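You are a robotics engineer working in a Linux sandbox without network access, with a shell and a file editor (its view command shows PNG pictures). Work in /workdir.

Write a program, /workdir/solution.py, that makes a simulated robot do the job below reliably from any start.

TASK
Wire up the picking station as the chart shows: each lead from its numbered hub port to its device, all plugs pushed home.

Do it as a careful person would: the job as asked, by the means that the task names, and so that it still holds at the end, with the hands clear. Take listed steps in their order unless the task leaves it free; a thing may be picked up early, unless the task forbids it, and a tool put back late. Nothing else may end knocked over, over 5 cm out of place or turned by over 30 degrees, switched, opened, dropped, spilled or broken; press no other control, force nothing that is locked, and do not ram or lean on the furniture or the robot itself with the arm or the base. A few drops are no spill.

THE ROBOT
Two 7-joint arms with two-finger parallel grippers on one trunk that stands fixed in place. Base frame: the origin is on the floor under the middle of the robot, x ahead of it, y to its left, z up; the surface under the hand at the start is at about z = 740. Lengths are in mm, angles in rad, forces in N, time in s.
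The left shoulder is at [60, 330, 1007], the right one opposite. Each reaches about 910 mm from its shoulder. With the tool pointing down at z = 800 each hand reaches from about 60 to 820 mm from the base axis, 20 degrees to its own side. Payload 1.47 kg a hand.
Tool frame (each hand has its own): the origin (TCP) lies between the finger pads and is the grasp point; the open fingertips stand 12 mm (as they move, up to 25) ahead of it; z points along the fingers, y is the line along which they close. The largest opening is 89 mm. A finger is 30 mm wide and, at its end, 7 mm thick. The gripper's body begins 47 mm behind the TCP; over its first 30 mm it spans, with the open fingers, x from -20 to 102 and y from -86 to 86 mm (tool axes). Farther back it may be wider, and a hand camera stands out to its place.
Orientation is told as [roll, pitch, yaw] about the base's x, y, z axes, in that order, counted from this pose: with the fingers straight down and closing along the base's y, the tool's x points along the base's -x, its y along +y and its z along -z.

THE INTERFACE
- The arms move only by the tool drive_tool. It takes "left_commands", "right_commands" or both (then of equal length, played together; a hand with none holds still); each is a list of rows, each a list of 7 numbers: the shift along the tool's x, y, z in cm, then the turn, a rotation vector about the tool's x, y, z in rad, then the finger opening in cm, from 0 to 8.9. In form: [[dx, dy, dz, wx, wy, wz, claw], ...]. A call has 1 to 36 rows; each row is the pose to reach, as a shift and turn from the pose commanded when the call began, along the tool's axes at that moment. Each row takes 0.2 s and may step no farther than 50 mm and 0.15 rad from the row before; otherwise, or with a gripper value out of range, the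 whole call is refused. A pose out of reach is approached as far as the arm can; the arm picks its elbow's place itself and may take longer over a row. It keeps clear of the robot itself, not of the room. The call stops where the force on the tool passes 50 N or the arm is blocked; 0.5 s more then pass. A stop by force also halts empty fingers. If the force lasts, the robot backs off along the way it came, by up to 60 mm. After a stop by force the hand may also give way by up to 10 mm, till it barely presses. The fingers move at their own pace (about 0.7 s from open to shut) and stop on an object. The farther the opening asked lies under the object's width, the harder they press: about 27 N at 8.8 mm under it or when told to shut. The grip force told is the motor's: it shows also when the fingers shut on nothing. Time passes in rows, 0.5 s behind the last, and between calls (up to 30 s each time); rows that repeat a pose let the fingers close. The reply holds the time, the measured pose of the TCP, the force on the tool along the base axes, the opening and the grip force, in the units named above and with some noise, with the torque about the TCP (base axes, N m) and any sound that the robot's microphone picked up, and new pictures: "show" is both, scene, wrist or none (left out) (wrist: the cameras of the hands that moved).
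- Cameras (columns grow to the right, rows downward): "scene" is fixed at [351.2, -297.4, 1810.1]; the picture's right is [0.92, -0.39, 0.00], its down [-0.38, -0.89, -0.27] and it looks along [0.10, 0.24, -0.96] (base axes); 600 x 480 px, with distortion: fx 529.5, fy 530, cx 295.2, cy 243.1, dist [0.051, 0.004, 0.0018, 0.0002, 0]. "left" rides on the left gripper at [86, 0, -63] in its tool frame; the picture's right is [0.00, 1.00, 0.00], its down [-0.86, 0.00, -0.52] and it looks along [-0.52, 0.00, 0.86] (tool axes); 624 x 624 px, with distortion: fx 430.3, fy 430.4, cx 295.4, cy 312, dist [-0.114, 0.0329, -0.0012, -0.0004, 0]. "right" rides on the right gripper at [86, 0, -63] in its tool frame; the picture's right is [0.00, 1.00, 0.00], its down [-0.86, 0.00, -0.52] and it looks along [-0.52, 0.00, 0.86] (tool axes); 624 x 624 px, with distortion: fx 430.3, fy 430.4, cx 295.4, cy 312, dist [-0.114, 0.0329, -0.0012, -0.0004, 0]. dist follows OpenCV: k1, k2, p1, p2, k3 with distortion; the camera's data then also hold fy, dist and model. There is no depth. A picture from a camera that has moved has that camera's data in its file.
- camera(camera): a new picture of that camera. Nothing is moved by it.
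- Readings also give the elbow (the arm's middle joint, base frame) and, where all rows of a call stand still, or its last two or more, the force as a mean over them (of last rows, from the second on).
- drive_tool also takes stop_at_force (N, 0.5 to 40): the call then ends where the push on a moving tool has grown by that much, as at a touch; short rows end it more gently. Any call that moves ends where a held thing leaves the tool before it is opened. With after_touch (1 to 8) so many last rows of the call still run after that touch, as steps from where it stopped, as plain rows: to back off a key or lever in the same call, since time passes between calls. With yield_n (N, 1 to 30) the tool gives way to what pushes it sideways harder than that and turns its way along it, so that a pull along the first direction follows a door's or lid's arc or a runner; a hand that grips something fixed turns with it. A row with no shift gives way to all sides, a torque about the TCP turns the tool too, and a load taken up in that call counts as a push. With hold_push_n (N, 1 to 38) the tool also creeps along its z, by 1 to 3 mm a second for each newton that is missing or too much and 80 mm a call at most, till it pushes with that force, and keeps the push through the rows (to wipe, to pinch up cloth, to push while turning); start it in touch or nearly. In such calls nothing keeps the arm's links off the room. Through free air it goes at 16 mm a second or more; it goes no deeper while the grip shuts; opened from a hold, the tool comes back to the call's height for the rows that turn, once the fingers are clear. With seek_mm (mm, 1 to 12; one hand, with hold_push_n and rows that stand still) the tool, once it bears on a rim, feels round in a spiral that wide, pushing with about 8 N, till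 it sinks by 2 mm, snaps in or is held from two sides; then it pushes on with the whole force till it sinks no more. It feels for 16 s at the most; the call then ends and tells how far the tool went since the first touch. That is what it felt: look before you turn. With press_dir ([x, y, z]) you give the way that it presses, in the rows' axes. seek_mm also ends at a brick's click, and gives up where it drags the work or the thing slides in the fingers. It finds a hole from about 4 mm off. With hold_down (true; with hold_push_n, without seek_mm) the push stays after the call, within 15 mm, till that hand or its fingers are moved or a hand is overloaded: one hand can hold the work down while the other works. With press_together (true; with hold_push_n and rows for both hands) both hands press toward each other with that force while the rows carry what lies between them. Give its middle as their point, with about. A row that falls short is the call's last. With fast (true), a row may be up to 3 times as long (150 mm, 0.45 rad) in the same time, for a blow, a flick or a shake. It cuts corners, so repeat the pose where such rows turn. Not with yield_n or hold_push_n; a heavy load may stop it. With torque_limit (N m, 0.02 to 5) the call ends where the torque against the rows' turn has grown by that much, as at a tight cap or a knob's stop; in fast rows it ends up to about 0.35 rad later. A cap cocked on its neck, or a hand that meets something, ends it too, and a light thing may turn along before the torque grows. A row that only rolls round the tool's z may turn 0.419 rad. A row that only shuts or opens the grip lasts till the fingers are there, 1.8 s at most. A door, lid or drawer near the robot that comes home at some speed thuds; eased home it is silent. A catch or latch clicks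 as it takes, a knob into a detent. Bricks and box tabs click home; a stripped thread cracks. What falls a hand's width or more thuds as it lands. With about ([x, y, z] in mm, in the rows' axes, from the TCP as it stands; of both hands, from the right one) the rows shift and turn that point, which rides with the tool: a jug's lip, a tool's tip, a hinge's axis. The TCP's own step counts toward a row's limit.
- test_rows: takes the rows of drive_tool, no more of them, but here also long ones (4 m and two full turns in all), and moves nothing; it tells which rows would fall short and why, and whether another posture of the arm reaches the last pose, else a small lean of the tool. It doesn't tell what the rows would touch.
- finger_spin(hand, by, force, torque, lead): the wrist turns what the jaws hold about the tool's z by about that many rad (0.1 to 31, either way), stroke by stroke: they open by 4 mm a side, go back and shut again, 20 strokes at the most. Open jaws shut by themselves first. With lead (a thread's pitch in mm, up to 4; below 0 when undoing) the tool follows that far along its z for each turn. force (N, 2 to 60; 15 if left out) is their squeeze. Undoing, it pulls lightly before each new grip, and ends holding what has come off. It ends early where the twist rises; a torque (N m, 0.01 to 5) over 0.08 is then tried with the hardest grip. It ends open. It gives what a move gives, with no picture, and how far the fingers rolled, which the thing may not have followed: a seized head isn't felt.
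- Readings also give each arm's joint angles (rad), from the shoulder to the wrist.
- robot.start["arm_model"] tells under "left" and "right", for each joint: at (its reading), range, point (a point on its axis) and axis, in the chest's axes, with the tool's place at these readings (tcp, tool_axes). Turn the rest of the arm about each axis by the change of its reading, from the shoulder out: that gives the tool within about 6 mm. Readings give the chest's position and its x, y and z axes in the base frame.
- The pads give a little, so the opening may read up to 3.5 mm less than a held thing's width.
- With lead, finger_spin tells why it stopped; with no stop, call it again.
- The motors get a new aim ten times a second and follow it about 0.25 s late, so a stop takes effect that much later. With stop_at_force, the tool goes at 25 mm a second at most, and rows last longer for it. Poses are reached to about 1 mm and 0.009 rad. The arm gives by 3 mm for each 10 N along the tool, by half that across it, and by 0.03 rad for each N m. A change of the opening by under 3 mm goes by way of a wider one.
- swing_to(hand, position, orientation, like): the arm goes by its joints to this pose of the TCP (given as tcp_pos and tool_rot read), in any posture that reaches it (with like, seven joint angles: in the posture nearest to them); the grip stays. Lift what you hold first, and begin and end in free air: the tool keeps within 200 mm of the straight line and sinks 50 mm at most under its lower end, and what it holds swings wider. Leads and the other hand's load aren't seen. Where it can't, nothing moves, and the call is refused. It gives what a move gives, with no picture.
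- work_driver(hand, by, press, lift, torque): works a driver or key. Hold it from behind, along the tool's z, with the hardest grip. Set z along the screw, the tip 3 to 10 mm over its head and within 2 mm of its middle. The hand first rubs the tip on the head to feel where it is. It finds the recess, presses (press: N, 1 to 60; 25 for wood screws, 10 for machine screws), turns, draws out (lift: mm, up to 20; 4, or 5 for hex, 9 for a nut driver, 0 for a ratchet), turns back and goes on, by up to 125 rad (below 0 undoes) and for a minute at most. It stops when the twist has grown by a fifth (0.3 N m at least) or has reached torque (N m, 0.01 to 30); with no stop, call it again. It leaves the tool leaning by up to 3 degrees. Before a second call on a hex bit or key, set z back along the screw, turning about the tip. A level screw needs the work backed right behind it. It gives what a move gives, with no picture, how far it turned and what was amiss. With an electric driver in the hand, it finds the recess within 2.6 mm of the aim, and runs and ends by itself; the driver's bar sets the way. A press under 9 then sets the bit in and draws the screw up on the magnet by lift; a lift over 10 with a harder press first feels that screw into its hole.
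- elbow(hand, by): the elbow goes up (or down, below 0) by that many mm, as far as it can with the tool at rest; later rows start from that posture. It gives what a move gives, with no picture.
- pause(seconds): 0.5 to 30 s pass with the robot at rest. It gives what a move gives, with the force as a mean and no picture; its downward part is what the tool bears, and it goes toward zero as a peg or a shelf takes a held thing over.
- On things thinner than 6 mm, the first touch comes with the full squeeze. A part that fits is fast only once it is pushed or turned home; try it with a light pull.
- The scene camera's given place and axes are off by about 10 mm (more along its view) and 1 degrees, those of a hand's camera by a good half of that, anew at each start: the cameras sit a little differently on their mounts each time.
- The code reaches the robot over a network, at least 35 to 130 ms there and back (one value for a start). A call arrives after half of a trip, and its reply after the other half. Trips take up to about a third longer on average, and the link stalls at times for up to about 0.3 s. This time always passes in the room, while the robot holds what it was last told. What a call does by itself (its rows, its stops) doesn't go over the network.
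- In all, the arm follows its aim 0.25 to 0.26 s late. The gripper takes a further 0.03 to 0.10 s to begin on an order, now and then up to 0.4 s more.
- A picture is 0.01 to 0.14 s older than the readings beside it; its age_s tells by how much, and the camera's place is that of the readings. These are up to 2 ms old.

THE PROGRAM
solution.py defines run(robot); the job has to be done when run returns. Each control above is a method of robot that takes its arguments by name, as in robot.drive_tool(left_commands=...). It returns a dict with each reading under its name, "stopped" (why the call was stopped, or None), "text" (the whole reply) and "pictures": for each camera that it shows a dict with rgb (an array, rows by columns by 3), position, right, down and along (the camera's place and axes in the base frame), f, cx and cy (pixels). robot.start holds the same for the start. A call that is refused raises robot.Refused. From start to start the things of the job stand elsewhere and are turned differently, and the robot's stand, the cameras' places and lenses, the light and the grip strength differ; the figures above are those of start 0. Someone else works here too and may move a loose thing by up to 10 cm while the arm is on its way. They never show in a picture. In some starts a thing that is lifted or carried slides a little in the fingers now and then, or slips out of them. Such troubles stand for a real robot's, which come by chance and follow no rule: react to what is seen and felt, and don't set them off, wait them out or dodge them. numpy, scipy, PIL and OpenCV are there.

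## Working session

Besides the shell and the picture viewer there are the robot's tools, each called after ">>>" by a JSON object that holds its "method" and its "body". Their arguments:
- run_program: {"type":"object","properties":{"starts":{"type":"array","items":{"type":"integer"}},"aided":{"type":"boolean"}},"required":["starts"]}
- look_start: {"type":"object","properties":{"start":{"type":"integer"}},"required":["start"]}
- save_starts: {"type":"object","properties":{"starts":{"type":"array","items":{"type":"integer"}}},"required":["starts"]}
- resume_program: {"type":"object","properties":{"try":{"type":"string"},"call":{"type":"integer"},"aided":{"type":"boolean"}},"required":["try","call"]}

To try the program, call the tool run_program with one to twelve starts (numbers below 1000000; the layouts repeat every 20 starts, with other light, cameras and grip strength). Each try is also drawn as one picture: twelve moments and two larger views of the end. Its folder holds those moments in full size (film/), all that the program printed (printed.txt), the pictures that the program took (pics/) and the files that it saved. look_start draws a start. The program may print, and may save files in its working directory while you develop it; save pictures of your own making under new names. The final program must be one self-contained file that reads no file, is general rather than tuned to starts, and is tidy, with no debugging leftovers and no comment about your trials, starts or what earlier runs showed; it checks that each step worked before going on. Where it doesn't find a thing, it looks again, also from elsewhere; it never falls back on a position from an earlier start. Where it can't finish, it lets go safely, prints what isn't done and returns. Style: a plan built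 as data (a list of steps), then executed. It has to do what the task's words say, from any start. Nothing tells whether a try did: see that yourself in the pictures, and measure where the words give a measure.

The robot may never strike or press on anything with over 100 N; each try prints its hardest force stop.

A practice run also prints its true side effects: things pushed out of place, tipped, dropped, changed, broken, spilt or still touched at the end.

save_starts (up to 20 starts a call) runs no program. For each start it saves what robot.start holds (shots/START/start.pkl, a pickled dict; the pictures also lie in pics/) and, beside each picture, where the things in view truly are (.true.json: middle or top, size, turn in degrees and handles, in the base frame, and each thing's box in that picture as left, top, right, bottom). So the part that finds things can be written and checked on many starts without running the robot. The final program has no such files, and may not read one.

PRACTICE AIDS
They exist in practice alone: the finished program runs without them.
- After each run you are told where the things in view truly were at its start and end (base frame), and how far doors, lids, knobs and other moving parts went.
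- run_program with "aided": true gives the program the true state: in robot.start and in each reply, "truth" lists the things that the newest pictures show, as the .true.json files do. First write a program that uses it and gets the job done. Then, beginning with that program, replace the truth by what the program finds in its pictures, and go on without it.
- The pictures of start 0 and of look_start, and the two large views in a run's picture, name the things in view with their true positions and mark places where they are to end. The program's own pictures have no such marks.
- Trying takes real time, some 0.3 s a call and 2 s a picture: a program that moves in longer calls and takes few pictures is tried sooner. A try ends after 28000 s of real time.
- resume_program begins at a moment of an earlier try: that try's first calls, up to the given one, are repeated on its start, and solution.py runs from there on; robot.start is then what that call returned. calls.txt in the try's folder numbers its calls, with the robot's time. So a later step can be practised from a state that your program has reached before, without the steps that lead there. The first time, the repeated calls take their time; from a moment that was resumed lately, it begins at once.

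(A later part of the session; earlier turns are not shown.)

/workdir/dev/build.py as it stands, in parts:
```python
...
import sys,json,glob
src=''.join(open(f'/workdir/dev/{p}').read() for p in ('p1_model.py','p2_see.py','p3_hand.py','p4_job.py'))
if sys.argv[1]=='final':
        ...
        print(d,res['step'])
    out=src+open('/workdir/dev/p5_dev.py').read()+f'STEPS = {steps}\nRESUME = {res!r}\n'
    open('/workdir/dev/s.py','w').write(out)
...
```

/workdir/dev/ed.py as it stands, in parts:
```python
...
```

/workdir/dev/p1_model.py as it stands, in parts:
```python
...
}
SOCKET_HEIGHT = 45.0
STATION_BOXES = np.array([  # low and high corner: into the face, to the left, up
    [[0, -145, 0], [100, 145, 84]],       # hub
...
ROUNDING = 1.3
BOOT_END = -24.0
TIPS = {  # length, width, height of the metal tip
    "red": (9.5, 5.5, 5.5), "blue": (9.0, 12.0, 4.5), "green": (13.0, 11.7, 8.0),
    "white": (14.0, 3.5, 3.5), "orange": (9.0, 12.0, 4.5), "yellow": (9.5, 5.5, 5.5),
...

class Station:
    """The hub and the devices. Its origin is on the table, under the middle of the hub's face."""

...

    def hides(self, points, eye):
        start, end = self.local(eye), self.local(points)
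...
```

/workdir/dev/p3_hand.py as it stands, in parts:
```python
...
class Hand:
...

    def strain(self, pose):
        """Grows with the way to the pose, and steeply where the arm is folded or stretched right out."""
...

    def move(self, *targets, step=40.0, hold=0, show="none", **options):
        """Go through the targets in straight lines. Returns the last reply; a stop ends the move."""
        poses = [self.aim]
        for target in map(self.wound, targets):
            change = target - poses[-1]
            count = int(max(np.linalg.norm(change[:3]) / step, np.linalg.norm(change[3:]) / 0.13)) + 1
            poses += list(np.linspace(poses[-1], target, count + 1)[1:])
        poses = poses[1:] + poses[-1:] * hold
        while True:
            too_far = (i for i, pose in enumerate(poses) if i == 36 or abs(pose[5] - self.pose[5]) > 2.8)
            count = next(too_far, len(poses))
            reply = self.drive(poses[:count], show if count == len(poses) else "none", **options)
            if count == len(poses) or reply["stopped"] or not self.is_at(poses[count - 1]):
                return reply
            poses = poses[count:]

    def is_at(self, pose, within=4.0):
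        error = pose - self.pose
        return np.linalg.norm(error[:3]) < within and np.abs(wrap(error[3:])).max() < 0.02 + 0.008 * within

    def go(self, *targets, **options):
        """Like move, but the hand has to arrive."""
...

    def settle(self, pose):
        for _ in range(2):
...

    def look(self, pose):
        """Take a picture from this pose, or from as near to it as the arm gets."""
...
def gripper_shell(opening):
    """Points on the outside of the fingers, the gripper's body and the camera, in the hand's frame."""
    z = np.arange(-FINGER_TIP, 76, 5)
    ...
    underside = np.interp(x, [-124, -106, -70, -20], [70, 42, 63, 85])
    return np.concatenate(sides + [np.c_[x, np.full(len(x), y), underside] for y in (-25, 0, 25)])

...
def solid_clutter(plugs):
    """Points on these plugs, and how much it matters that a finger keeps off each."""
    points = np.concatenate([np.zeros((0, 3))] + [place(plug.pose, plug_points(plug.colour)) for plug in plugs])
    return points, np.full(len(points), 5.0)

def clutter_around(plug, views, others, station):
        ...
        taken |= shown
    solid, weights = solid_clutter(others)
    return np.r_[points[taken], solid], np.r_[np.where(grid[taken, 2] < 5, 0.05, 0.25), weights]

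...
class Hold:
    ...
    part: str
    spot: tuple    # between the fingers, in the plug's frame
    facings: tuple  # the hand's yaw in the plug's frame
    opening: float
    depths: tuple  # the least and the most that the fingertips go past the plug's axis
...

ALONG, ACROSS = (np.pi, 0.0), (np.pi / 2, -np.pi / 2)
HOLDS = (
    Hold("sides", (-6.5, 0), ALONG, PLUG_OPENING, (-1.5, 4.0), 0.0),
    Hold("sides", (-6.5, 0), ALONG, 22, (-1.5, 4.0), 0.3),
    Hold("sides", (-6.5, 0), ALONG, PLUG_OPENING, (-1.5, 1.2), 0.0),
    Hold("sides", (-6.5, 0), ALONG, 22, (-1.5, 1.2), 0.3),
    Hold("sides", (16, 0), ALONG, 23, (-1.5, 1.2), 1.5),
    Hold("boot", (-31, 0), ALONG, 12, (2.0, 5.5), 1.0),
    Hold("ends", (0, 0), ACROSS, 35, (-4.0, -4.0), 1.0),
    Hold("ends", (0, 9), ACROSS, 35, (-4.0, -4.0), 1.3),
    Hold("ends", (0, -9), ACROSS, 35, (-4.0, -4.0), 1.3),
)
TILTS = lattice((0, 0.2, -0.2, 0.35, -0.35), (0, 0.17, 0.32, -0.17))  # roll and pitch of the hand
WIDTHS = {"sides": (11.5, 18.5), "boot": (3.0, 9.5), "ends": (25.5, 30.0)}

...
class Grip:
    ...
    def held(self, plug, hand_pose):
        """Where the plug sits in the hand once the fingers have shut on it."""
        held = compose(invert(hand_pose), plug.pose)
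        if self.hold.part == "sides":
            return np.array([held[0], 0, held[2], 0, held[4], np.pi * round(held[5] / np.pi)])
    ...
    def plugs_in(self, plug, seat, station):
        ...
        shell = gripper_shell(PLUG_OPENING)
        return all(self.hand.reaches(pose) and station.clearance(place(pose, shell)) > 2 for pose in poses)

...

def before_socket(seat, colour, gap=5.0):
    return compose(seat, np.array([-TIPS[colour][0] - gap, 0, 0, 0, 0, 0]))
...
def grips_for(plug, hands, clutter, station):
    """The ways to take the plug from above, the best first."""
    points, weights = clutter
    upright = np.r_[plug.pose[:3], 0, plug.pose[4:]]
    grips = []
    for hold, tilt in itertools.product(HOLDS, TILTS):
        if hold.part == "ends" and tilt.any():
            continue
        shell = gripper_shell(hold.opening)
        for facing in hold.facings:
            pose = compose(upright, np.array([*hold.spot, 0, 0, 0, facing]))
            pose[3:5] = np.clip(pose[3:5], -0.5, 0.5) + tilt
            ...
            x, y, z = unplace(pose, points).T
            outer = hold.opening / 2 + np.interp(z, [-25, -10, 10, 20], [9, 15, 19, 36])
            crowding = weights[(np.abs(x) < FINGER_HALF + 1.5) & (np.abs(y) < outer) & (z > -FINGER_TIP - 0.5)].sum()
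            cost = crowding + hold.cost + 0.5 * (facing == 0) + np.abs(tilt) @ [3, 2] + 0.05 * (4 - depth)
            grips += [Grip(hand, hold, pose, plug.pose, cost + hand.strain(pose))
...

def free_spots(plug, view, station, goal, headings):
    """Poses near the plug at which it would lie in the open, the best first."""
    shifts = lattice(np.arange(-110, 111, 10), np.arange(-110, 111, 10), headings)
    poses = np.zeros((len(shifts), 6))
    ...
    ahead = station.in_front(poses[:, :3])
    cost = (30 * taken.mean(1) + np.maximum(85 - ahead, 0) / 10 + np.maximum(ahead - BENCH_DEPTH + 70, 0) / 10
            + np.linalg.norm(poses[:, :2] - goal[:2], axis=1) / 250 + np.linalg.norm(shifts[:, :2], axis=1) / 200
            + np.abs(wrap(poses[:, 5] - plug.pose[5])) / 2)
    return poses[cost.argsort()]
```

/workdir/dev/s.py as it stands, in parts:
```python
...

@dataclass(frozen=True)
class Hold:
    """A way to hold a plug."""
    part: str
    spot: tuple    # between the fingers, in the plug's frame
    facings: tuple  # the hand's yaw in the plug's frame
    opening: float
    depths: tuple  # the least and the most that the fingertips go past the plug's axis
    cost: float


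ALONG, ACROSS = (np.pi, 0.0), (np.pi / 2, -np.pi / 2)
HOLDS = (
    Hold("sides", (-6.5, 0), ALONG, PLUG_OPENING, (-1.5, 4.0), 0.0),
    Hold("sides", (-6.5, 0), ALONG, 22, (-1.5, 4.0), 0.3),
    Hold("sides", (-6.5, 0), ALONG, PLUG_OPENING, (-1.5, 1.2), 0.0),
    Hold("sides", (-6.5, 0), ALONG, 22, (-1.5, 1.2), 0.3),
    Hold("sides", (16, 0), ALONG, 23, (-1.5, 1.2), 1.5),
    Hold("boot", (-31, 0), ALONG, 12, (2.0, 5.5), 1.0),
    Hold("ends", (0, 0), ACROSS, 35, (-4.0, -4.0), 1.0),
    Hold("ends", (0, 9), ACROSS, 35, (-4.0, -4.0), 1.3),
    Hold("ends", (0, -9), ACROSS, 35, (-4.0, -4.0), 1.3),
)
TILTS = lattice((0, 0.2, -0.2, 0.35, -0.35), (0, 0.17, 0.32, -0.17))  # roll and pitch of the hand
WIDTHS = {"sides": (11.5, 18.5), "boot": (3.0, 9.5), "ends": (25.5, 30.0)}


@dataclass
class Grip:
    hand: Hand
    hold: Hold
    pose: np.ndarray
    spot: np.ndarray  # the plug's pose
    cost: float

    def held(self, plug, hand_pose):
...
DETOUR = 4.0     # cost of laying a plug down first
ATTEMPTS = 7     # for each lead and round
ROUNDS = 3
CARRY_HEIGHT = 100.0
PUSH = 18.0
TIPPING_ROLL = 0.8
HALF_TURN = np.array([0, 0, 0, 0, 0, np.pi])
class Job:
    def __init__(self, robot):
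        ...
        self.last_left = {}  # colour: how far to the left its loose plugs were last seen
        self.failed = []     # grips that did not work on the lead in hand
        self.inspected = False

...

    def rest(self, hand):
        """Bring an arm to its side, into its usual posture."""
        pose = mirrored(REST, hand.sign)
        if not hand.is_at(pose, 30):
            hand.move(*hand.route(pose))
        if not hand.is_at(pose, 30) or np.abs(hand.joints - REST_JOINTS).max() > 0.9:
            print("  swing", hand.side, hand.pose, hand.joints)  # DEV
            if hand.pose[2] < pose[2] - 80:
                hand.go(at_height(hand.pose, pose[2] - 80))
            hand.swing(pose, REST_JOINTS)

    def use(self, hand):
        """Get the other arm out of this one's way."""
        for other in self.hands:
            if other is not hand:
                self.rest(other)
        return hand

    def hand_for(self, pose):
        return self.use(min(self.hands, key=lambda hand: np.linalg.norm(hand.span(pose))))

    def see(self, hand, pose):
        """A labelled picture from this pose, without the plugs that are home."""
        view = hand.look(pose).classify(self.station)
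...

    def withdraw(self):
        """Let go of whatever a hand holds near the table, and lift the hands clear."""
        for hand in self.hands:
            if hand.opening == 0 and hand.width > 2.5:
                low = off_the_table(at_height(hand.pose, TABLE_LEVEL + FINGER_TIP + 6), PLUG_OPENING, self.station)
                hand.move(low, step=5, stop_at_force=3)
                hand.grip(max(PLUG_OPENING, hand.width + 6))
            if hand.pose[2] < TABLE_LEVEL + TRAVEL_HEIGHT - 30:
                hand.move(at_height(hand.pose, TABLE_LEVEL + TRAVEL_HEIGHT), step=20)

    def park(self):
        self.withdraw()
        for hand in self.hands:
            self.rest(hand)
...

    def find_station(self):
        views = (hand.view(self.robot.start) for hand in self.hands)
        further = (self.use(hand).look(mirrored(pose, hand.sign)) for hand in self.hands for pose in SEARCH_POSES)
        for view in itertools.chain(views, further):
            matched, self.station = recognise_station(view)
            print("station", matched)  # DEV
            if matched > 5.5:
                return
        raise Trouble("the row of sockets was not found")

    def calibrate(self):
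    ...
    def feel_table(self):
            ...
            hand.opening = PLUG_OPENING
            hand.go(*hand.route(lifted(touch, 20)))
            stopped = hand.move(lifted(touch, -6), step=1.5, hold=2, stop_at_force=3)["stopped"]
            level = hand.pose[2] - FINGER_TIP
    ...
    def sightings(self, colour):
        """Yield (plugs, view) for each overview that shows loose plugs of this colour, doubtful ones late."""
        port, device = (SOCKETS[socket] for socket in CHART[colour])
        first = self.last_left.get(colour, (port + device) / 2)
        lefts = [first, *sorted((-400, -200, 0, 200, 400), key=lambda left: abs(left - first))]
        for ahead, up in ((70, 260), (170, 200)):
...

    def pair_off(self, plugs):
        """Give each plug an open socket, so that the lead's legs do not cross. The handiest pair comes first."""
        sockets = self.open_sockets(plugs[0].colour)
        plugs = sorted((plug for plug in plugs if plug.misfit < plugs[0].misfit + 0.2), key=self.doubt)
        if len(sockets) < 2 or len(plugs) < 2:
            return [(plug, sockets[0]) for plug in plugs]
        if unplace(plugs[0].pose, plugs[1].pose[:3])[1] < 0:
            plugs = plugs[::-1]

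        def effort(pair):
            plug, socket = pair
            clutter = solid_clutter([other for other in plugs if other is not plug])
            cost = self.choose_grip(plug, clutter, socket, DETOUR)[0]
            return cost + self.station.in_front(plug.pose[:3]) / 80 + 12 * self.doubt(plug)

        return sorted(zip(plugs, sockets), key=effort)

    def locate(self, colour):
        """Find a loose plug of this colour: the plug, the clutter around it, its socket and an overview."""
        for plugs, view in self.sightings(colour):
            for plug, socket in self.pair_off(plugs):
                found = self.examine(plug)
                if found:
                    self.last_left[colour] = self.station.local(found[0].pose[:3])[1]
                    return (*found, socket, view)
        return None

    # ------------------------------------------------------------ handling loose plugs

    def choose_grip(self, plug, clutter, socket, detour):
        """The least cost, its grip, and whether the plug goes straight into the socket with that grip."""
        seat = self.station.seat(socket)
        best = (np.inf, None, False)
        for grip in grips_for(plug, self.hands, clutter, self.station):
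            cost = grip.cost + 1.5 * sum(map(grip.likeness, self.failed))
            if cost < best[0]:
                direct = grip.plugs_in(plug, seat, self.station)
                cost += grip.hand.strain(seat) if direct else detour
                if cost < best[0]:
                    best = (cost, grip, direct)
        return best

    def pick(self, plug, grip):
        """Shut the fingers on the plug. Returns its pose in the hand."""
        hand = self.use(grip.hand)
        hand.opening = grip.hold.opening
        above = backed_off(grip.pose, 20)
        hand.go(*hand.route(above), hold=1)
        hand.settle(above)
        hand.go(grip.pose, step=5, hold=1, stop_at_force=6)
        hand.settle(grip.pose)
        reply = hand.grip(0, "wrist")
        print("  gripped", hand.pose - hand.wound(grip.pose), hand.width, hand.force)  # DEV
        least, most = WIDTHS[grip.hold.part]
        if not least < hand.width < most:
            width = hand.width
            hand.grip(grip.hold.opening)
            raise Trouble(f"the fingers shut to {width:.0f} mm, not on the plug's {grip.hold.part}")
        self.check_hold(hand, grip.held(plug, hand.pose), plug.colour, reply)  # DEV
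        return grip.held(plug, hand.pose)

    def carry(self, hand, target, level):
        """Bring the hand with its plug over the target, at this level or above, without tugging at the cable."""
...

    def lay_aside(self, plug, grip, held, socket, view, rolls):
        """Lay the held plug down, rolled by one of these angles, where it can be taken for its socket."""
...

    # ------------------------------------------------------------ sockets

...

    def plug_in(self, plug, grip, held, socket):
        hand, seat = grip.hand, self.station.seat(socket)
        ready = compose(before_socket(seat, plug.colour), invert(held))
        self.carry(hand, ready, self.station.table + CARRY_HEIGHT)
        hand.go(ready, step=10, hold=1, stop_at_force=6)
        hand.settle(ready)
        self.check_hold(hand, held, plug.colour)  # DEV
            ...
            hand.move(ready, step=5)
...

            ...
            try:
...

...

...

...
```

View /workdir/v/a.png

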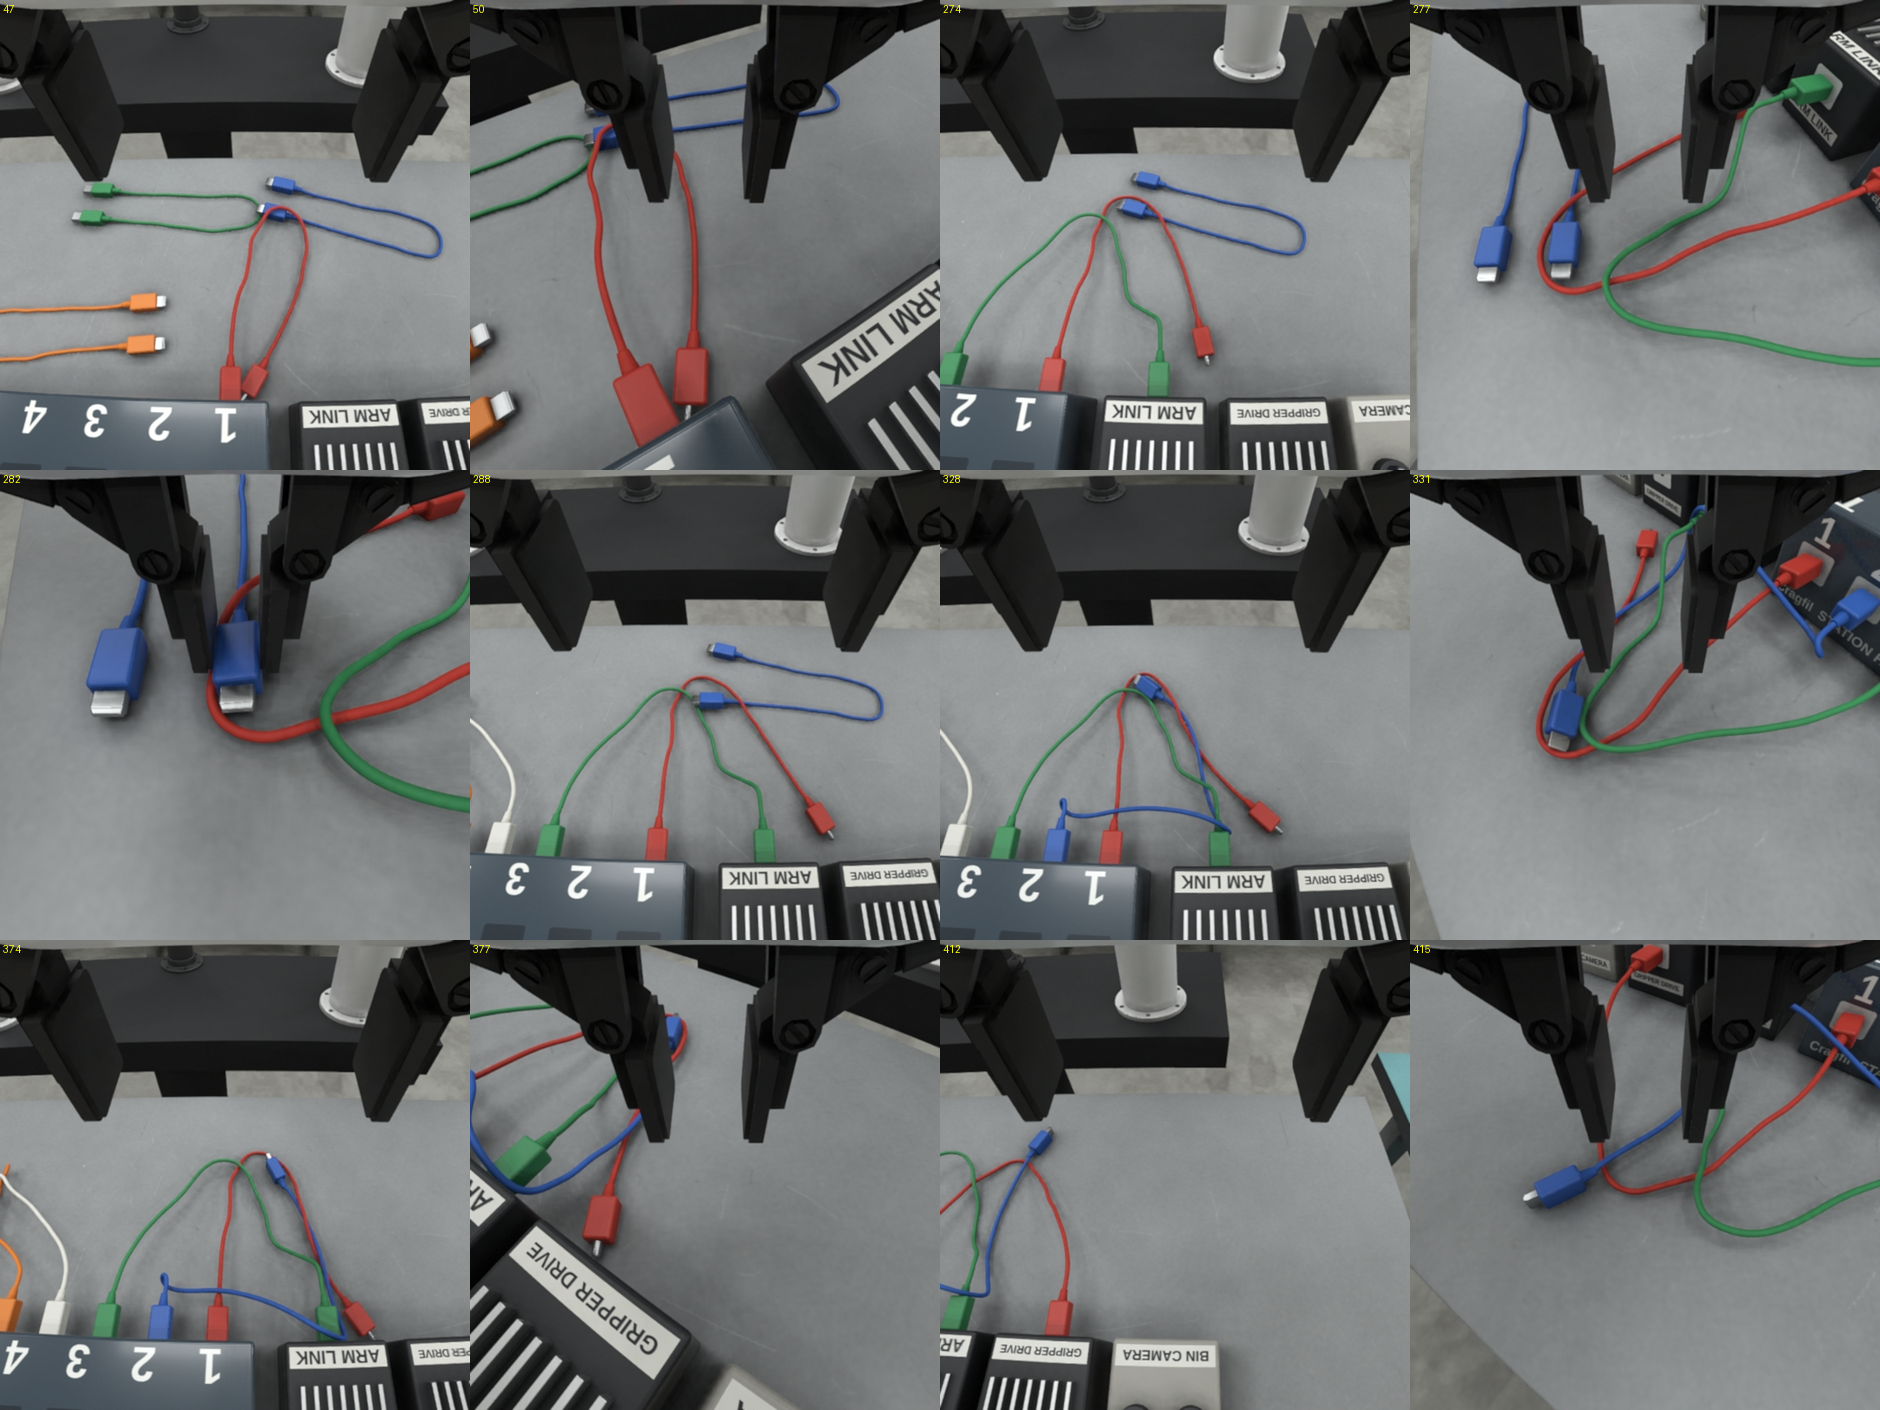

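```bash
cd /workdir/dev; mkdir -p old13; cp p*.py old13/; python3 - <<'E'
from ed import sub
sub('p1_model.py',[
("SOCKET_HEIGHT = 45.0\n","""ORDER = ("yellow", "orange", "red", "blue", "green", "white")  # so that finished leads cover few loose ones
SOCKET_HEIGHT = 45.0
"""),
("BOOT_END = -24.0\n","BOOT_END = -24.0\nCABLE_LENGTH = 370.0\n"),
("""    def hides(self, points, eye):""","""    def beside_loop(self, colour, points):
        \"\"\"Below 1 at the points where this lead, once it is plugged in, would be in the fingers' way.\"\"\"
        half = np.ptp([SOCKETS[socket] for socket in CHART[colour]]) / 2
        reach = 30 + 0.9 * np.sqrt((CABLE_LENGTH / 2) ** 2 - half ** 2)
        local = self.local(points)
        return np.hypot(local[..., 0] / (reach + 30), (local[..., 1] - midway(colour)) / (half + 30))

    def hides(self, points, eye):"""),
("class Station:","""def midway(colour):
    \"\"\"How far to the left the middle between a lead's two sockets is.\"\"\"
    return np.mean([SOCKETS[socket] for socket in CHART[colour]])


class Station:"""),
])
s=open('p3_hand.py').read()
a=s.index("    def move(self");b=s.index("    def is_at(")
s=s[:a]+'''    def move(self, *targets, step=40.0, hold=0, show="none", **options):
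        """Go through the targets in straight lines. Returns the last reply; a stop ends the move."""
        while True:
            poses = [self.aim]
            for target in map(self.wound, targets):
                change = target - poses[-1]
                count = int(max(np.linalg.norm(change[:3]) / step, np.linalg.norm(change[3:]) / 0.13)) + 1
                poses += list(np.linspace(poses[-1], target, count + 1)[1:])
            poses = poses[1:]
            too_far = (i for i, pose in enumerate(poses) if i == 36 - hold or abs(pose[5] - self.pose[5]) > 2.8)
            count = next(too_far, None)
            if count is None:
                return self.drive(poses + poses[-1:] * hold, show, **options)
            reply = self.drive(poses[:count], **options)
            if reply["stopped"] or not self.is_at(poses[count - 1], 15):
                return reply
            targets = poses[count:]

'''+s[b:]
a=s.index("    def go(self");b=s.index("    def settle(")
s=s[:a]+'''    def go(self, *targets, within=4.0, **options):
        """Like move, but the hand has to arrive."""
        stopped = self.move(*targets, **options)["stopped"]
        if not stopped and not self.is_at(targets[-1], within) and self.is_at(targets[-1], 15):
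            stopped = self.move(targets[-1], **options)["stopped"]
        if stopped or not self.is_at(targets[-1], within):
            raise Trouble(f"the {self.side} hand did not get to {targets[-1].round(2)}: {stopped or 'out of reach'}")

'''+s[b:]
open('p3_hand.py','w').write(s)
sub('p3_hand.py',[
("""    def strain(self, pose):""","""    def carries(self, start, end):
        \"\"\"Whether the hand gets from one pose to the other without turning the long way round.\"\"\"
        return self.reaches(start) and self.reaches(end) and abs(self.wound(end)[5] - self.wound(start)[5]) < 3.6

    def strain(self, pose):"""),
("""    def look(self, pose):""","""    def approach(self, target):
        \"\"\"Come down to the target from above, and stand exactly there.\"\"\"
        self.go(*self.route(at_height(target, TABLE_LEVEL + TRAVEL_HEIGHT)), within=25)
        self.go(target, hold=1)
        self.settle(target)

    def look(self, pose):"""),
('''"""Points on the outside of the fingers, the gripper's body and the camera, in the hand's frame."""''',
 '''"""Points on the outside of the fingers, the gripper's body, the camera and the wrist, in the hand's frame."""'''),
("""    return np.concatenate(sides + [np.c_[x, np.full(len(x), y), underside] for y in (-25, 0, 25)])""",
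"""    camera = [np.c_[x, np.full(len(x), y), underside] for y in (-25, 0, 25)]
    return np.concatenate([*sides, *camera, lattice((-45, 45), (-60, 60), (110, 150, 200, 250))])"""),
('''    """Points on these plugs, and how much it matters that a finger keeps off each."""
    points = np.concatenate([np.zeros((0, 3))] + [place(plug.pose, plug_points(plug.colour)) for plug in plugs])
    return points, np.full(len(points), 5.0)''',
'''    """Points on these plugs, and the cost of each: if it is between or under the fingers, and if they brush it."""
    points = np.concatenate([np.zeros((0, 3))] + [place(plug.pose, plug_points(plug.colour)) for plug in plugs])
    return points, np.full((len(points), 2), 5.0)'''),
("""    solid, weights = solid_clutter(others)
    return np.r_[points[taken], solid], np.r_[np.where(grid[taken, 2] < 5, 0.05, 0.25), weights]""",
"""    solid, costs = solid_clutter(others)
    return np.r_[points[taken], solid], np.r_[np.where(grid[taken, 2:] < 5, [0.08, 0.02], [0.6, 0.06]), costs]"""),
("""    facings: tuple  # the hand's yaw in the plug's frame
""",""),
("    spot: tuple    # between the fingers, in the plug's frame\n","    spot: float    # of the fingers' middle, along the plug\n"),
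("""ALONG, ACROSS = (np.pi, 0.0), (np.pi / 2, -np.pi / 2)
HOLDS = (
    Hold("sides", (-6.5, 0), ALONG, PLUG_OPENING, (-1.5, 4.0), 0.0),
    Hold("sides", (-6.5, 0), ALONG, 22, (-1.5, 4.0), 0.3),
    Hold("sides", (-6.5, 0), ALONG, PLUG_OPENING, (-1.5, 1.2), 0.0),
    Hold("sides", (-6.5, 0), ALONG, 22, (-1.5, 1.2), 0.3),
    Hold("sides", (16, 0), ALONG, 23, (-1.5, 1.2), 1.5),
    Hold("boot", (-31, 0), ALONG, 12, (2.0, 5.5), 1.0),
    Hold("ends", (0, 0), ACROSS, 35, (-4.0, -4.0), 1.0),
    Hold("ends", (0, 9), ACROSS, 35, (-4.0, -4.0), 1.3),
    Hold("ends", (0, -9), ACROSS, 35, (-4.0, -4.0), 1.3),
)""","""HOLDS = (
    Hold("sides", -6.5, PLUG_OPENING, (-1.5, 4.0), 0.0),
    Hold("sides", -6.5, 22, (-1.5, 4.0), 0.3),
    Hold("sides", -6.5, PLUG_OPENING, (-1.5, 1.2), 0.0),
    Hold("sides", -6.5, 22, (-1.5, 1.2), 0.3),
    Hold("sides", 8, PLUG_OPENING, (-1.5, 4.0), 0.5),
    Hold("sides", 17, 23, (-1.5, 1.2), 1.5),
    Hold("boot", -31, 12, (2.0, 5.5), 1.0),
)"""),
(""", "ends": (25.5, 30.0)}""","}"),
("""        held = compose(invert(hand_pose), plug.pose)
""","""        held = compose(invert(hand_pose), unrolled(plug.pose))
"""),
("""        return all(self.hand.reaches(pose) and station.clearance(place(pose, shell)) > 2 for pose in poses)""",
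"""        return all(self.hand.carries(self.pose, pose) and station.clearance(place(pose, shell)) > 2 for pose in poses)"""),
("def before_socket(","""def unrolled(pose):
    return pose * [1, 1, 1, 0, 1, 1]


def before_socket("""),
("""    points, weights = clutter
    upright = np.r_[plug.pose[:3], 0, plug.pose[4:]]
""","""    points, costs = clutter
"""),
("""        if hold.part == "ends" and tilt.any():
            continue
""",""),
("""        for facing in hold.facings:
            pose = compose(upright, np.array([*hold.spot, 0, 0, 0, facing]))""","""        for facing in (np.pi, 0):
            pose = compose(unrolled(plug.pose), np.array([hold.spot, 0, 0, 0, 0, facing]))"""),
("""            outer = hold.opening / 2 + np.interp(z, [-25, -10, 10, 20], [9, 15, 19, 36])
            crowding = weights[(np.abs(x) < FINGER_HALF + 1.5) & (np.abs(y) < outer) & (z > -FINGER_TIP - 0.5)].sum()
""","""            outside = np.abs(y) - hold.opening / 2
            met = ((np.abs(x) < FINGER_HALF + 1.5) & (z > -FINGER_TIP - 0.5)
                   & (outside < np.interp(z, [-25, -10, 10, 20], [9, 15, 19, 36])))
            crowding = np.where(outside < 6, *costs.T)[met].sum()
"""),
('''def free_spots(plug, view, station, goal, headings):
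    """Poses near the plug at which it would lie in the open, the best first."""
    shifts = lattice(np.arange(-110, 111, 10), np.arange(-110, 111, 10), headings)''',
'''def free_spots(plug, view, station, loops):
    """Poses near the plug at which it would lie in the open and clear of these leads' loops, the best first."""
    headings = np.r_[plug.pose[5], station.heading + np.array([-1.5, 0, 1.5])]
    shifts = lattice(np.arange(-160, 161, 10), np.arange(-160, 161, 10), headings)'''),
("""    cost = (30 * taken.mean(1) + np.maximum(85 - ahead, 0) / 10 + np.maximum(ahead - BENCH_DEPTH + 70, 0) / 10
            + np.linalg.norm(poses[:, :2] - goal[:2], axis=1) / 250 + np.linalg.norm(shifts[:, :2], axis=1) / 200
            + np.abs(wrap(poses[:, 5] - plug.pose[5])) / 2)
""","""    tethers = np.linalg.norm([poses[:, :3] - station.seat(socket)[:3] for socket in CHART[plug.colour]], axis=-1)
    cost = (30 * taken.mean(1) + np.maximum(85 - ahead, 0) / 10 + np.maximum(ahead - BENCH_DEPTH + 55, 0) / 6
            + np.maximum(tethers.max(0) - CABLE_LENGTH + 30, 0) / 20
            + np.linalg.norm(shifts[:, :2], axis=1) / 100 + np.abs(wrap(poses[:, 5] - plug.pose[5])) / 2)
    for colour in loops:
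        cost += np.interp(station.beside_loop(colour, poses[:, :3]), [0, 1, 1.05, 1.2], [10, 6, 1.5, 0])
"""),
])
E
grep -n "free_spots" -A22 p3_hand.py | head -40
```

```text
291:def free_spots(plug, view, station, loops):
292-    """Poses near the plug at which it would lie in the open and clear of these leads' loops, the best first."""
293-    headings = np.r_[plug.pose[5], station.heading + np.array([-1.5, 0, 1.5])]
294-    shifts = lattice(np.arange(-160, 161, 10), np.arange(-160, 161, 10), headings)
295-    poses = np.zeros((len(shifts), 6))
296-    poses[:, :2], poses[:, 2], poses[:, 5] = plug.pose[:2] + shifts[:, :2], station.table + BODY[2], shifts[:, 2]
297-    footprint = place_all(poses, lattice(np.arange(-26, 27, 4), np.arange(-28, 29, 4), [-3]))
298-    labels = view.label_at(view.project(footprint)[0])
299-    vacated = (np.abs(unplace(plug.pose, footprint)[..., :2] - [-12, 0]) < [42, 11]).all(-1)
300-    taken = np.where(labels == HIDDEN, 0.15, labels > HIDDEN) * ~vacated
301-    ahead = station.in_front(poses[:, :3])
302-    tethers = np.linalg.norm([poses[:, :3] - station.seat(socket)[:3] for socket in CHART[plug.colour]], axis=-1)
303-    cost = (30 * taken.mean(1) + np.maximum(85 - ahead, 0) / 10 + np.maximum(ahead - BENCH_DEPTH + 55, 0) / 6
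304-            + np.maximum(tethers.max(0) - CABLE_LENGTH + 30, 0) / 20
305-            + np.linalg.norm(shifts[:, :2], axis=1) / 100 + np.abs(wrap(poses[:, 5] - plug.pose[5])) / 2)
306-    for colour in loops:
307-        cost += np.interp(station.beside_loop(colour, poses[:, :3]), [0, 1, 1.05, 1.2], [10, 6, 1.5, 0])
308-    return poses[cost.argsort()]
309-
310-
```

```bash
cd /workdir/dev; python3 - <<'E'
from ed import sub
s=open('p4_job.py').read()
def between(a,b,new):
    global s
    i=s.index(a);j=s.index(b,i)
    s=s[:i]+new+s[j:]
between("    def rest(self, hand):","    def hand_for(",'''    def rest(self, hand):
        """Bring an arm to its side, into its usual posture."""
        pose = mirrored(REST, hand.sign)
        if not hand.is_at(pose, 30):
            hand.move(*hand.route(pose))
        if not hand.is_at(pose, 30) or np.abs(hand.joints - REST_JOINTS).max() > 0.9:
            print("  swing", hand.side, hand.pose, hand.joints)  # DEV
            if hand.pose[2] < pose[2] - 80:
                hand.move(at_height(hand.pose, pose[2] - 80))
            if hand.pose[2] < TABLE_LEVEL + 90:
                raise Trouble(f"the {hand.side} hand does not come up from the table")
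            hand.swing(pose, REST_JOINTS)

    def use(self, hand):
        """Get the other arm out of this one's way, and unwind this one if its shoulder is twisted far."""
        for other in self.hands:
            if other is not hand:
                self.rest(other)
        if np.abs(hand.joints[[0, 2]]).max() > 2:
            self.rest(hand)
        return hand

''')
between("    def withdraw(self):","    def park(",'''    def withdraw(self):
        """Let go of whatever a hand holds near the table, and lift the hands clear."""
        for hand in self.hands:
            if hand.opening == 0:
                if hand.width > 1:
                    low = at_height(hand.pose, TABLE_LEVEL + FINGER_TIP + 6)
                    hand.move(off_the_table(low, PLUG_OPENING, self.station), step=5, stop_at_force=3)
                hand.grip(max(PLUG_OPENING, hand.width + 6))
            for options in ({"stop_at_force": 4}, {"step": 4}):
                if hand.pose[2] < TABLE_LEVEL + TRAVEL_HEIGHT - 30:
                    hand.move(at_height(hand.pose, TABLE_LEVEL + TRAVEL_HEIGHT - 20), **options)

''')
between("    def pair_off(self, plugs):","    # ------------------------------------------------------------ handling",'''    def pair_off(self, plugs):
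        """Give each plug of a lead an open socket, so that the lead's legs do not cross."""
        colour = plugs[0].colour
        sockets = self.open_sockets(colour)
        plugs = sorted((plug for plug in plugs if plug.misfit < plugs[0].misfit + 0.2), key=self.doubt)
        if len(sockets) < 2:
            return [(plug, sockets[0]) for plug in plugs]
        if colour in self.laid:
            spot, socket = self.laid[colour]
            plugs.sort(key=lambda plug: plug.gap(spot))
            sockets.sort(key=lambda other: other != socket)
        elif unplace(plugs[0].pose, plugs[-1].pose[:3])[1] < 0:
            plugs.reverse()
        return list(zip(plugs, sockets))

    def locate(self, colour):
        """Find a loose plug of this colour, the handier of two: it, its clutter, its socket and an overview."""
        def effort(pair):
            plug, socket = pair
            clutter = solid_clutter([other for other in plugs if other is not plug])
            cost = self.choose_grip(plug, clutter, socket, DETOUR)[0]
            return cost + self.station.in_front(plug.pose[:3]) / 80 + 12 * self.doubt(plug)

        for plugs, view in self.sightings(colour):
            for plug, socket in sorted(self.pair_off(plugs), key=effort):
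                found = self.examine(plug)
                if found:
                    self.last_left[colour] = self.station.local(found[0].pose[:3])[1]
                    return (*found, socket, view)
        return None

    def in_the_way(self, colour):
        """Like locate, for a plug of another lead that lies where this lead is going to hang."""
        view = self.overview(midway(colour))
        for other in ORDER:
            plugs = find_plugs(view, other, self.station) if other != colour and self.open_sockets(other) else []
            self.report("room", plugs, view) if plugs else 0  # DEV
            for plug, socket in self.pair_off(plugs) if plugs else ():
                if self.doubt(plug) < DOUBTFUL and self.station.beside_loop(colour, plug.pose[:3]) < 1:
                    found = self.examine(plug)
                    if found:
                        return (*found, socket, view)
        return None

''')
between("    def choose_grip(","    def carry(",'''    def choose_grip(self, plug, clutter, socket, detour):
        """The least cost, its grip, and whether the plug is to go straight into the socket with that grip."""
        seat = self.station.seat(socket)
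        best = (np.inf, None, False)
        for grip in grips_for(plug, self.hands, clutter, self.station):
            cost = grip.cost + 1.5 * sum(map(grip.likeness, self.failed))
            if cost + detour < best[0]:
                best = (cost + detour, grip, False)
            cost += grip.hand.strain(seat)
            if cost < best[0] and grip.plugs_in(plug, seat, self.station):
                best = (cost, grip, True)
        return best

    def pick(self, plug, grip):
        """Shut the fingers on the plug. Returns its pose in the hand."""
        hand = self.use(grip.hand)
        hand.opening = grip.hold.opening
        hand.approach(backed_off(grip.pose, 20))
        hand.go(grip.pose, step=5, hold=1, stop_at_force=6)
        hand.settle(grip.pose)
        hand.grip(0)
        print("  gripped", hand.pose - hand.wound(grip.pose), hand.width, hand.force)  # DEV
        least, most = WIDTHS[grip.hold.part]
        if not least < hand.width < most:
            width = hand.width
            hand.grip(grip.hold.opening)
            raise Trouble(f"the fingers shut to {width:.0f} mm, not on the plug's {grip.hold.part}")
        self.check_hold(hand, grip.held(plug, hand.pose), plug.colour)  # DEV
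        return grip.held(plug, hand.pose)

''')
between("    def lay_aside(","    # ------------------------------------------------------------ sockets",'''    def lay_aside(self, plug, grip, held, socket, view, roll):
        """Lay the held plug down in the open, rolled by so much, where it can be taken for its socket."""
        hand, seat = grip.hand, self.station.seat(socket)
        opening = min(grip.hold.opening, hand.width + 8)
        for spot in free_spots(plug, view, self.station, self.begun - {plug.colour})[:1000]:
            target = off_the_table(compose(spot + [0, 0, 0, roll, 0, 0], invert(held)), opening, self.station)
            handy = any(other.carries(compose(spot, HALF_TURN), compose(seat, HALF_TURN)) for other in self.hands)
            if (handy and hand.carries(grip.pose, target)
                    and self.station.clearance(place(target, gripper_shell(opening))) > 5):
                print("  lay aside at", self.station.local(spot[:3]), spot[5], roll)  # DEV
                self.laid[plug.colour] = spot, socket
                return self.put_down(hand, target, opening)
        raise Trouble("there is no free place to lay the plug")

''')
between("    def plug_in(","    def press_again(",'''    def plug_in(self, plug, grip, held, socket):
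        """Take the held plug to its socket and push it home. If that fails, put it back."""
        hand, seat = grip.hand, self.station.seat(socket)
        ready = compose(before_socket(seat, plug.colour), invert(held))
        level = self.station.table + CARRY_HEIGHT
        try:
            self.carry(hand, ready, level)
            hand.go(ready, step=10, hold=1, stop_at_force=6)
            hand.settle(ready)
            self.check_hold(hand, held, plug.colour)  # DEV
            if not self.push_home(hand, compose(seat, invert(held))):
                hand.move(ready, step=5)
                hand.move(at_height(ready, level), step=15, stop_at_force=6)
                raise Trouble(f"the plug did not go into {socket}")
        except Trouble:
            if hand.width > WIDTHS["sides"][0]:
                self.put_down(hand, lifted(grip.pose, 2), grip.hold.opening)
            raise
        self.seated[socket] = plug.colour
        hand.grip(PLUG_OPENING)
        aside = unplace(seat, compose(hand.pose, held)[:3])[1]
        self.station = Station(*self.station.pose_at(0, 0.25 * np.clip(aside, -1.5, 1.5), 0)[[0, 1, 2, 5]])

    def handle(self, plug, clutter, socket, view, detour):
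        """Plug a plug in, or lay it in the open if that costs less. Returns whether it was laid down."""
        cost, grip, direct = self.choose_grip(plug, clutter, socket, detour)
        if not grip:
            raise Trouble(f"no hand gets at the {plug.colour} plug")
        print("  grip", socket, grip.hand.side, grip.hold.part, grip.hold.spot, grip.hold.opening, grip.pose, round(grip.cost, 2), round(cost, 2), direct)  # DEV
        try:
            held = self.pick(plug, grip)
            on_edge = grip.hold.part == "sides" and grip.hand.width < BODY[1] + BODY[2]
            roll = next(self.tipping) if on_edge and plug.colour in FLAT_TIPPED else 0
            direct = direct and not roll
            if direct:
                self.plug_in(plug, grip, held, socket)
            else:
                self.lay_aside(plug, grip, held, socket, view, roll)
            self.withdraw()
        except Trouble as trouble:
            self.failed.append(grip)
            self.recover(f"{plug.colour} lead: {trouble}")
            return False
        return not direct

    def make_room(self, colour):
        """Move other leads' plugs out from where this lead is going to hang."""
        self.begun.add(colour)
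        self.failed = []
        for _ in range(4):
            found = self.open_sockets(colour) and self.in_the_way(colour)
            if not found:
                return
            self.handle(*found, detour=0)

    def wire(self, colour):
        """Plug in both ends of a lead. The more often a plug was laid aside, the less that is preferred."""
        self.failed, detours = [], {socket: DETOUR for socket in CHART[colour]}
        for _ in range(ATTEMPTS):
            if not self.open_sockets(colour):
                return
            self.inspected = False
            found = self.locate(colour)
            if not found:
                raise Trouble(f"no loose {colour} plug was found")
            socket = found[2]
            detours[socket] += 1.5 * self.handle(*found, detours[socket])

''')
between("def make_plan():","    dev_step(job, \"end\"",'''@dataclass(frozen=True)
class Step:
    name: str
    arguments: tuple = ()
    tries: int = 2
    vital: bool = False


def make_plan():
    """Measure the station, wire each lead and look the work over. Later rounds mend what is amiss."""
    wiring = [Step(name, (colour,)) for colour in ORDER for name in ("make_room", "wire")]
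    return [Step("measure_station", tries=3, vital=True), *(wiring + [Step("inspect")]) * ROUNDS, Step("park")]


def execute(job, step):
    """Returns whether the step went through."""
    for _ in range(step.tries):
        try:
            dev_step(job, step.name, step.arguments)  # DEV
            getattr(job, step.name)(*step.arguments)
            return True
        except Trouble as trouble:
            job.recover(trouble)
    return False


def run(robot):
    robot = Recorder(robot)  # DEV
    job = Job(robot)
    plan = make_plan()
    plan = dev_plan(job, plan)  # DEV
    for step in plan:
        if not execute(job, step) and step.vital:
            break
''')
open('p4_job.py','w').write(s)
sub('p4_job.py',[
("ATTEMPTS = 7     # for each lead and round\nROUNDS = 3","ATTEMPTS = 9     # for each lead and round\nROUNDS = 4"),
("TIPPING_ROLL = 0.8","TIPPING_ROLL = 0.95  # that lays a plug flat which stands on its edge"),
("""        self.failed = []     # grips that did not work on the lead in hand
""","""        self.laid = {}       # colour: the spot where a plug was laid aside, and its socket
        self.begun = set()   # the leads whose wiring has begun
        self.failed = []     # grips that did not work in this step
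        self.tipping = itertools.cycle((TIPPING_ROLL, -TIPPING_ROLL))
"""),
("""    def find_station(self):
        views = (hand.view(self.robot.start) for hand in self.hands)
""","""    def measure_station(self):
        self.find_station()
        self.calibrate()

    def find_station(self):
        views = (hand.view(self.robot.start) for hand in self.hands if self.station is None)
"""),
("""            matched, self.station = recognise_station(view)
""","""            matched, station = recognise_station(view)
"""),
("""            if matched > 5.5:
                return
""","""            if matched > 5.5:
                self.station = station
                return
"""),
("            hand.go(*hand.route(lifted(touch, 20)))\n","            hand.approach(lifted(touch, 20))\n"),
("""        port, device = (SOCKETS[socket] for socket in CHART[colour])
        first = self.last_left.get(colour, (port + device) / 2)
""","""        first = self.last_left.get(colour, midway(colour))
"""),
("        hand.go(*hand.route(lifted(pose, 25)))\n","        hand.approach(lifted(pose, 25))\n"),
("""        if self.inspected:
            return
        self.inspected = True
""","""        if self.inspected:
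            return
"""),
("""                try:
                    if (out is None or out > 2) and not self.press_again(socket, out or 0):
                        del self.seated[socket]
                except Trouble as trouble:
                    self.inspected = False
                    self.recover(f"{socket}: {trouble}")
""","""                if (out is None or out > 2) and not self.press_again(socket, out or 0):
                    del self.seated[socket]
        self.inspected = True
"""),
])
sub('p5_dev.py',[
('name != "wire"','name not in ("wire", "make_room")'),
("last_left=job.last_left,","last_left=job.last_left, begun=list(job.begun), laid={c: [s.tolist(), k] for c, (s, k) in job.laid.items()},"),
('CALLS[0] = RESUME["call"]','CALLS[0] = RESUME["call"]; job.begun = set(RESUME["begun"]); job.laid = {c: (np.array(s), k) for c, (s, k) in RESUME["laid"].items()}'),
("[[n, list(a)] for n, a in plan]","[[p.name, list(p.arguments)] for p in plan]"),
])
sub('p5_dev.py',[('''    if CALLS[0] != LAST[0] or name not in ("wire", "make_room"): print''','''    if name not in ("wire", "make_room") or job.open_sockets(arguments[0]): print''')])
E
python3 build.py dev; python3 -m pyflakes s.py 2>/dev/null; python3 -c "import s"; sed -n '/def inspect/,/def report/p' p4_job.py
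```

```text
    def inspect(self):
        """Look down on the sockets: press home what sticks out, and note what is missing."""
        if self.inspected:
            return
        for left in (295, 70, -70, -295):
            pose = self.station.pose_at(-85, left, 160, pitch=0.3, yaw=np.pi)
            hand = self.hand_for(pose)
            hand.opening = WIDE_OPEN
            view = hand.look(pose).classify(self.station)
            for socket, colour in list(self.seated.items()):
                if abs(SOCKETS[socket] - left) > 100 or SOCKETS[socket] * left < 0:
                    continue
                out = sticks_out(view, colour, self.station.seat(socket))
                print("  inspect", socket, out and round(out, 1), CALLS[0])  # DEV
                if (out is None or out > 2) and not self.press_again(socket, out or 0):
                    del self.seated[socket]
        self.inspected = True

    def report(self, what, plugs, view):  # DEV
```

```bash
cd /workdir/dev; python3 - <<'E'
from ed import sub
sub('p4_job.py',[
("""        if self.inspected:
            return
        for left""","""        if self.inspected:
            return
        checked = True
        for left"""),
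("""                if (out is None or out > 2) and not self.press_again(socket, out or 0):
                    del self.seated[socket]
        self.inspected = True
""","""                try:
                    if (out is None or out > 2) and not self.press_again(socket, out or 0):
                        del self.seated[socket]
                except Trouble as trouble:
                    checked = False
                    self.recover(f"{socket}: {trouble}")
        self.inspected = checked
"""),
])
E
python3 build.py dev; cat > w5.py <<'E'
from w1 import *
import time
ims=[]
for r in ('013_start23','013_start25','013_start30'):
    V,st=views(r,[28]);v=V[0];P=[]
    for c in ('blue','green','orange'):
        for p in find_plugs(v,c,st):
            b=st.beside_loop('red',p.pose[:3]);print(r,c,st.local(p.pose[:3]),round(p.misfit,2),round(b,2))
            if b<1.05:
                t=time.time();S=free_spots(p,v,st,{'red','orange','yellow'});print('   ->',[(st.local(s[:3])[:2].round().tolist(),round(s[5],2)) for s in S[:3]],time.time()-t)
                P+=[Plug(c,S[0],0)]
    ims.append(Image.fromarray(draw(v,P)))
mont.mont(ims,'../v/a.png',3)
E
python3 w5.py
```

```text
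013_start23 blue [-230.39  199.75    6.5 ] 0.11 1.12
013_start23 blue [-189.6   179.92    6.5 ] 0.14 0.95
   -> [([-169.0, 100.0], np.float64(4.25)), ([-169.0, 90.0], np.float64(4.25)), ([-240.0, 260.0], np.float64(4.25))] 0.25800585746765137
013_start23 green [-219.76   12.58    6.5 ] 0.15 1.93
013_start23 green [-264.15   14.56    6.5 ] 0.16 2.04
013_start23 orange [-20.81  74.09   6.5 ] 0.11 1.1
013_start23 orange [-60.96  92.31   6.5 ] 0.11 0.98
   -> [([-111.0, 72.0], np.float64(1.15)), ([-111.0, 62.0], np.float64(1.15)), ([-91.0, 72.0], np.float64(1.15))] 0.18231558799743652
013_start25 blue [-226.73  169.49    6.5 ] 0.13 1.14
013_start25 blue [-183.98  163.98    6.5 ] 0.13 0.96
   -> [([-154.0, 94.0], np.float64(4.56)), ([-154.0, 84.0], np.float64(4.56)), ([-144.0, 84.0], np.float64(4.56))] 0.17086219787597656
013_start25 green [-200.96  -51.45    6.5 ] 0.15 2.35
013_start25 green [-232.36  -52.88    6.5 ] 0.15 2.43
013_start25 orange [-85.82 108.13   6.5 ] 0.11 0.91
   -> [([-146.0, 88.0], np.float64(1.08)), ([-146.0, 78.0], np.float64(1.08)), ([-146.0, 68.0], np.float64(1.08))] 0.19002318382263184
013_start25 orange [-47.12  87.07   6.5 ] 0.13 1.01
   -> [([-147.0, 87.0], np.float64(1.06)), ([-147.0, 77.0], np.float64(1.06)), ([-147.0, 67.0], np.float64(1.06))] 0.19506144523620605
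013_start30 blue [-253.94  174.15    6.5 ] 0.16 1.26
013_start30 blue [-211.73  161.43    6.5 ] 0.17 1.09
013_start30 green [-247.61  -61.73    6.5 ] 0.2 2.53
013_start30 green [-203.54  -64.08    6.5 ] 0.2 2.45
013_start30 orange [-52.44  22.29   6.5 ] 0.14 1.54
013_start30 orange [-96.04  18.14   6.5 ] 0.15 1.63
```

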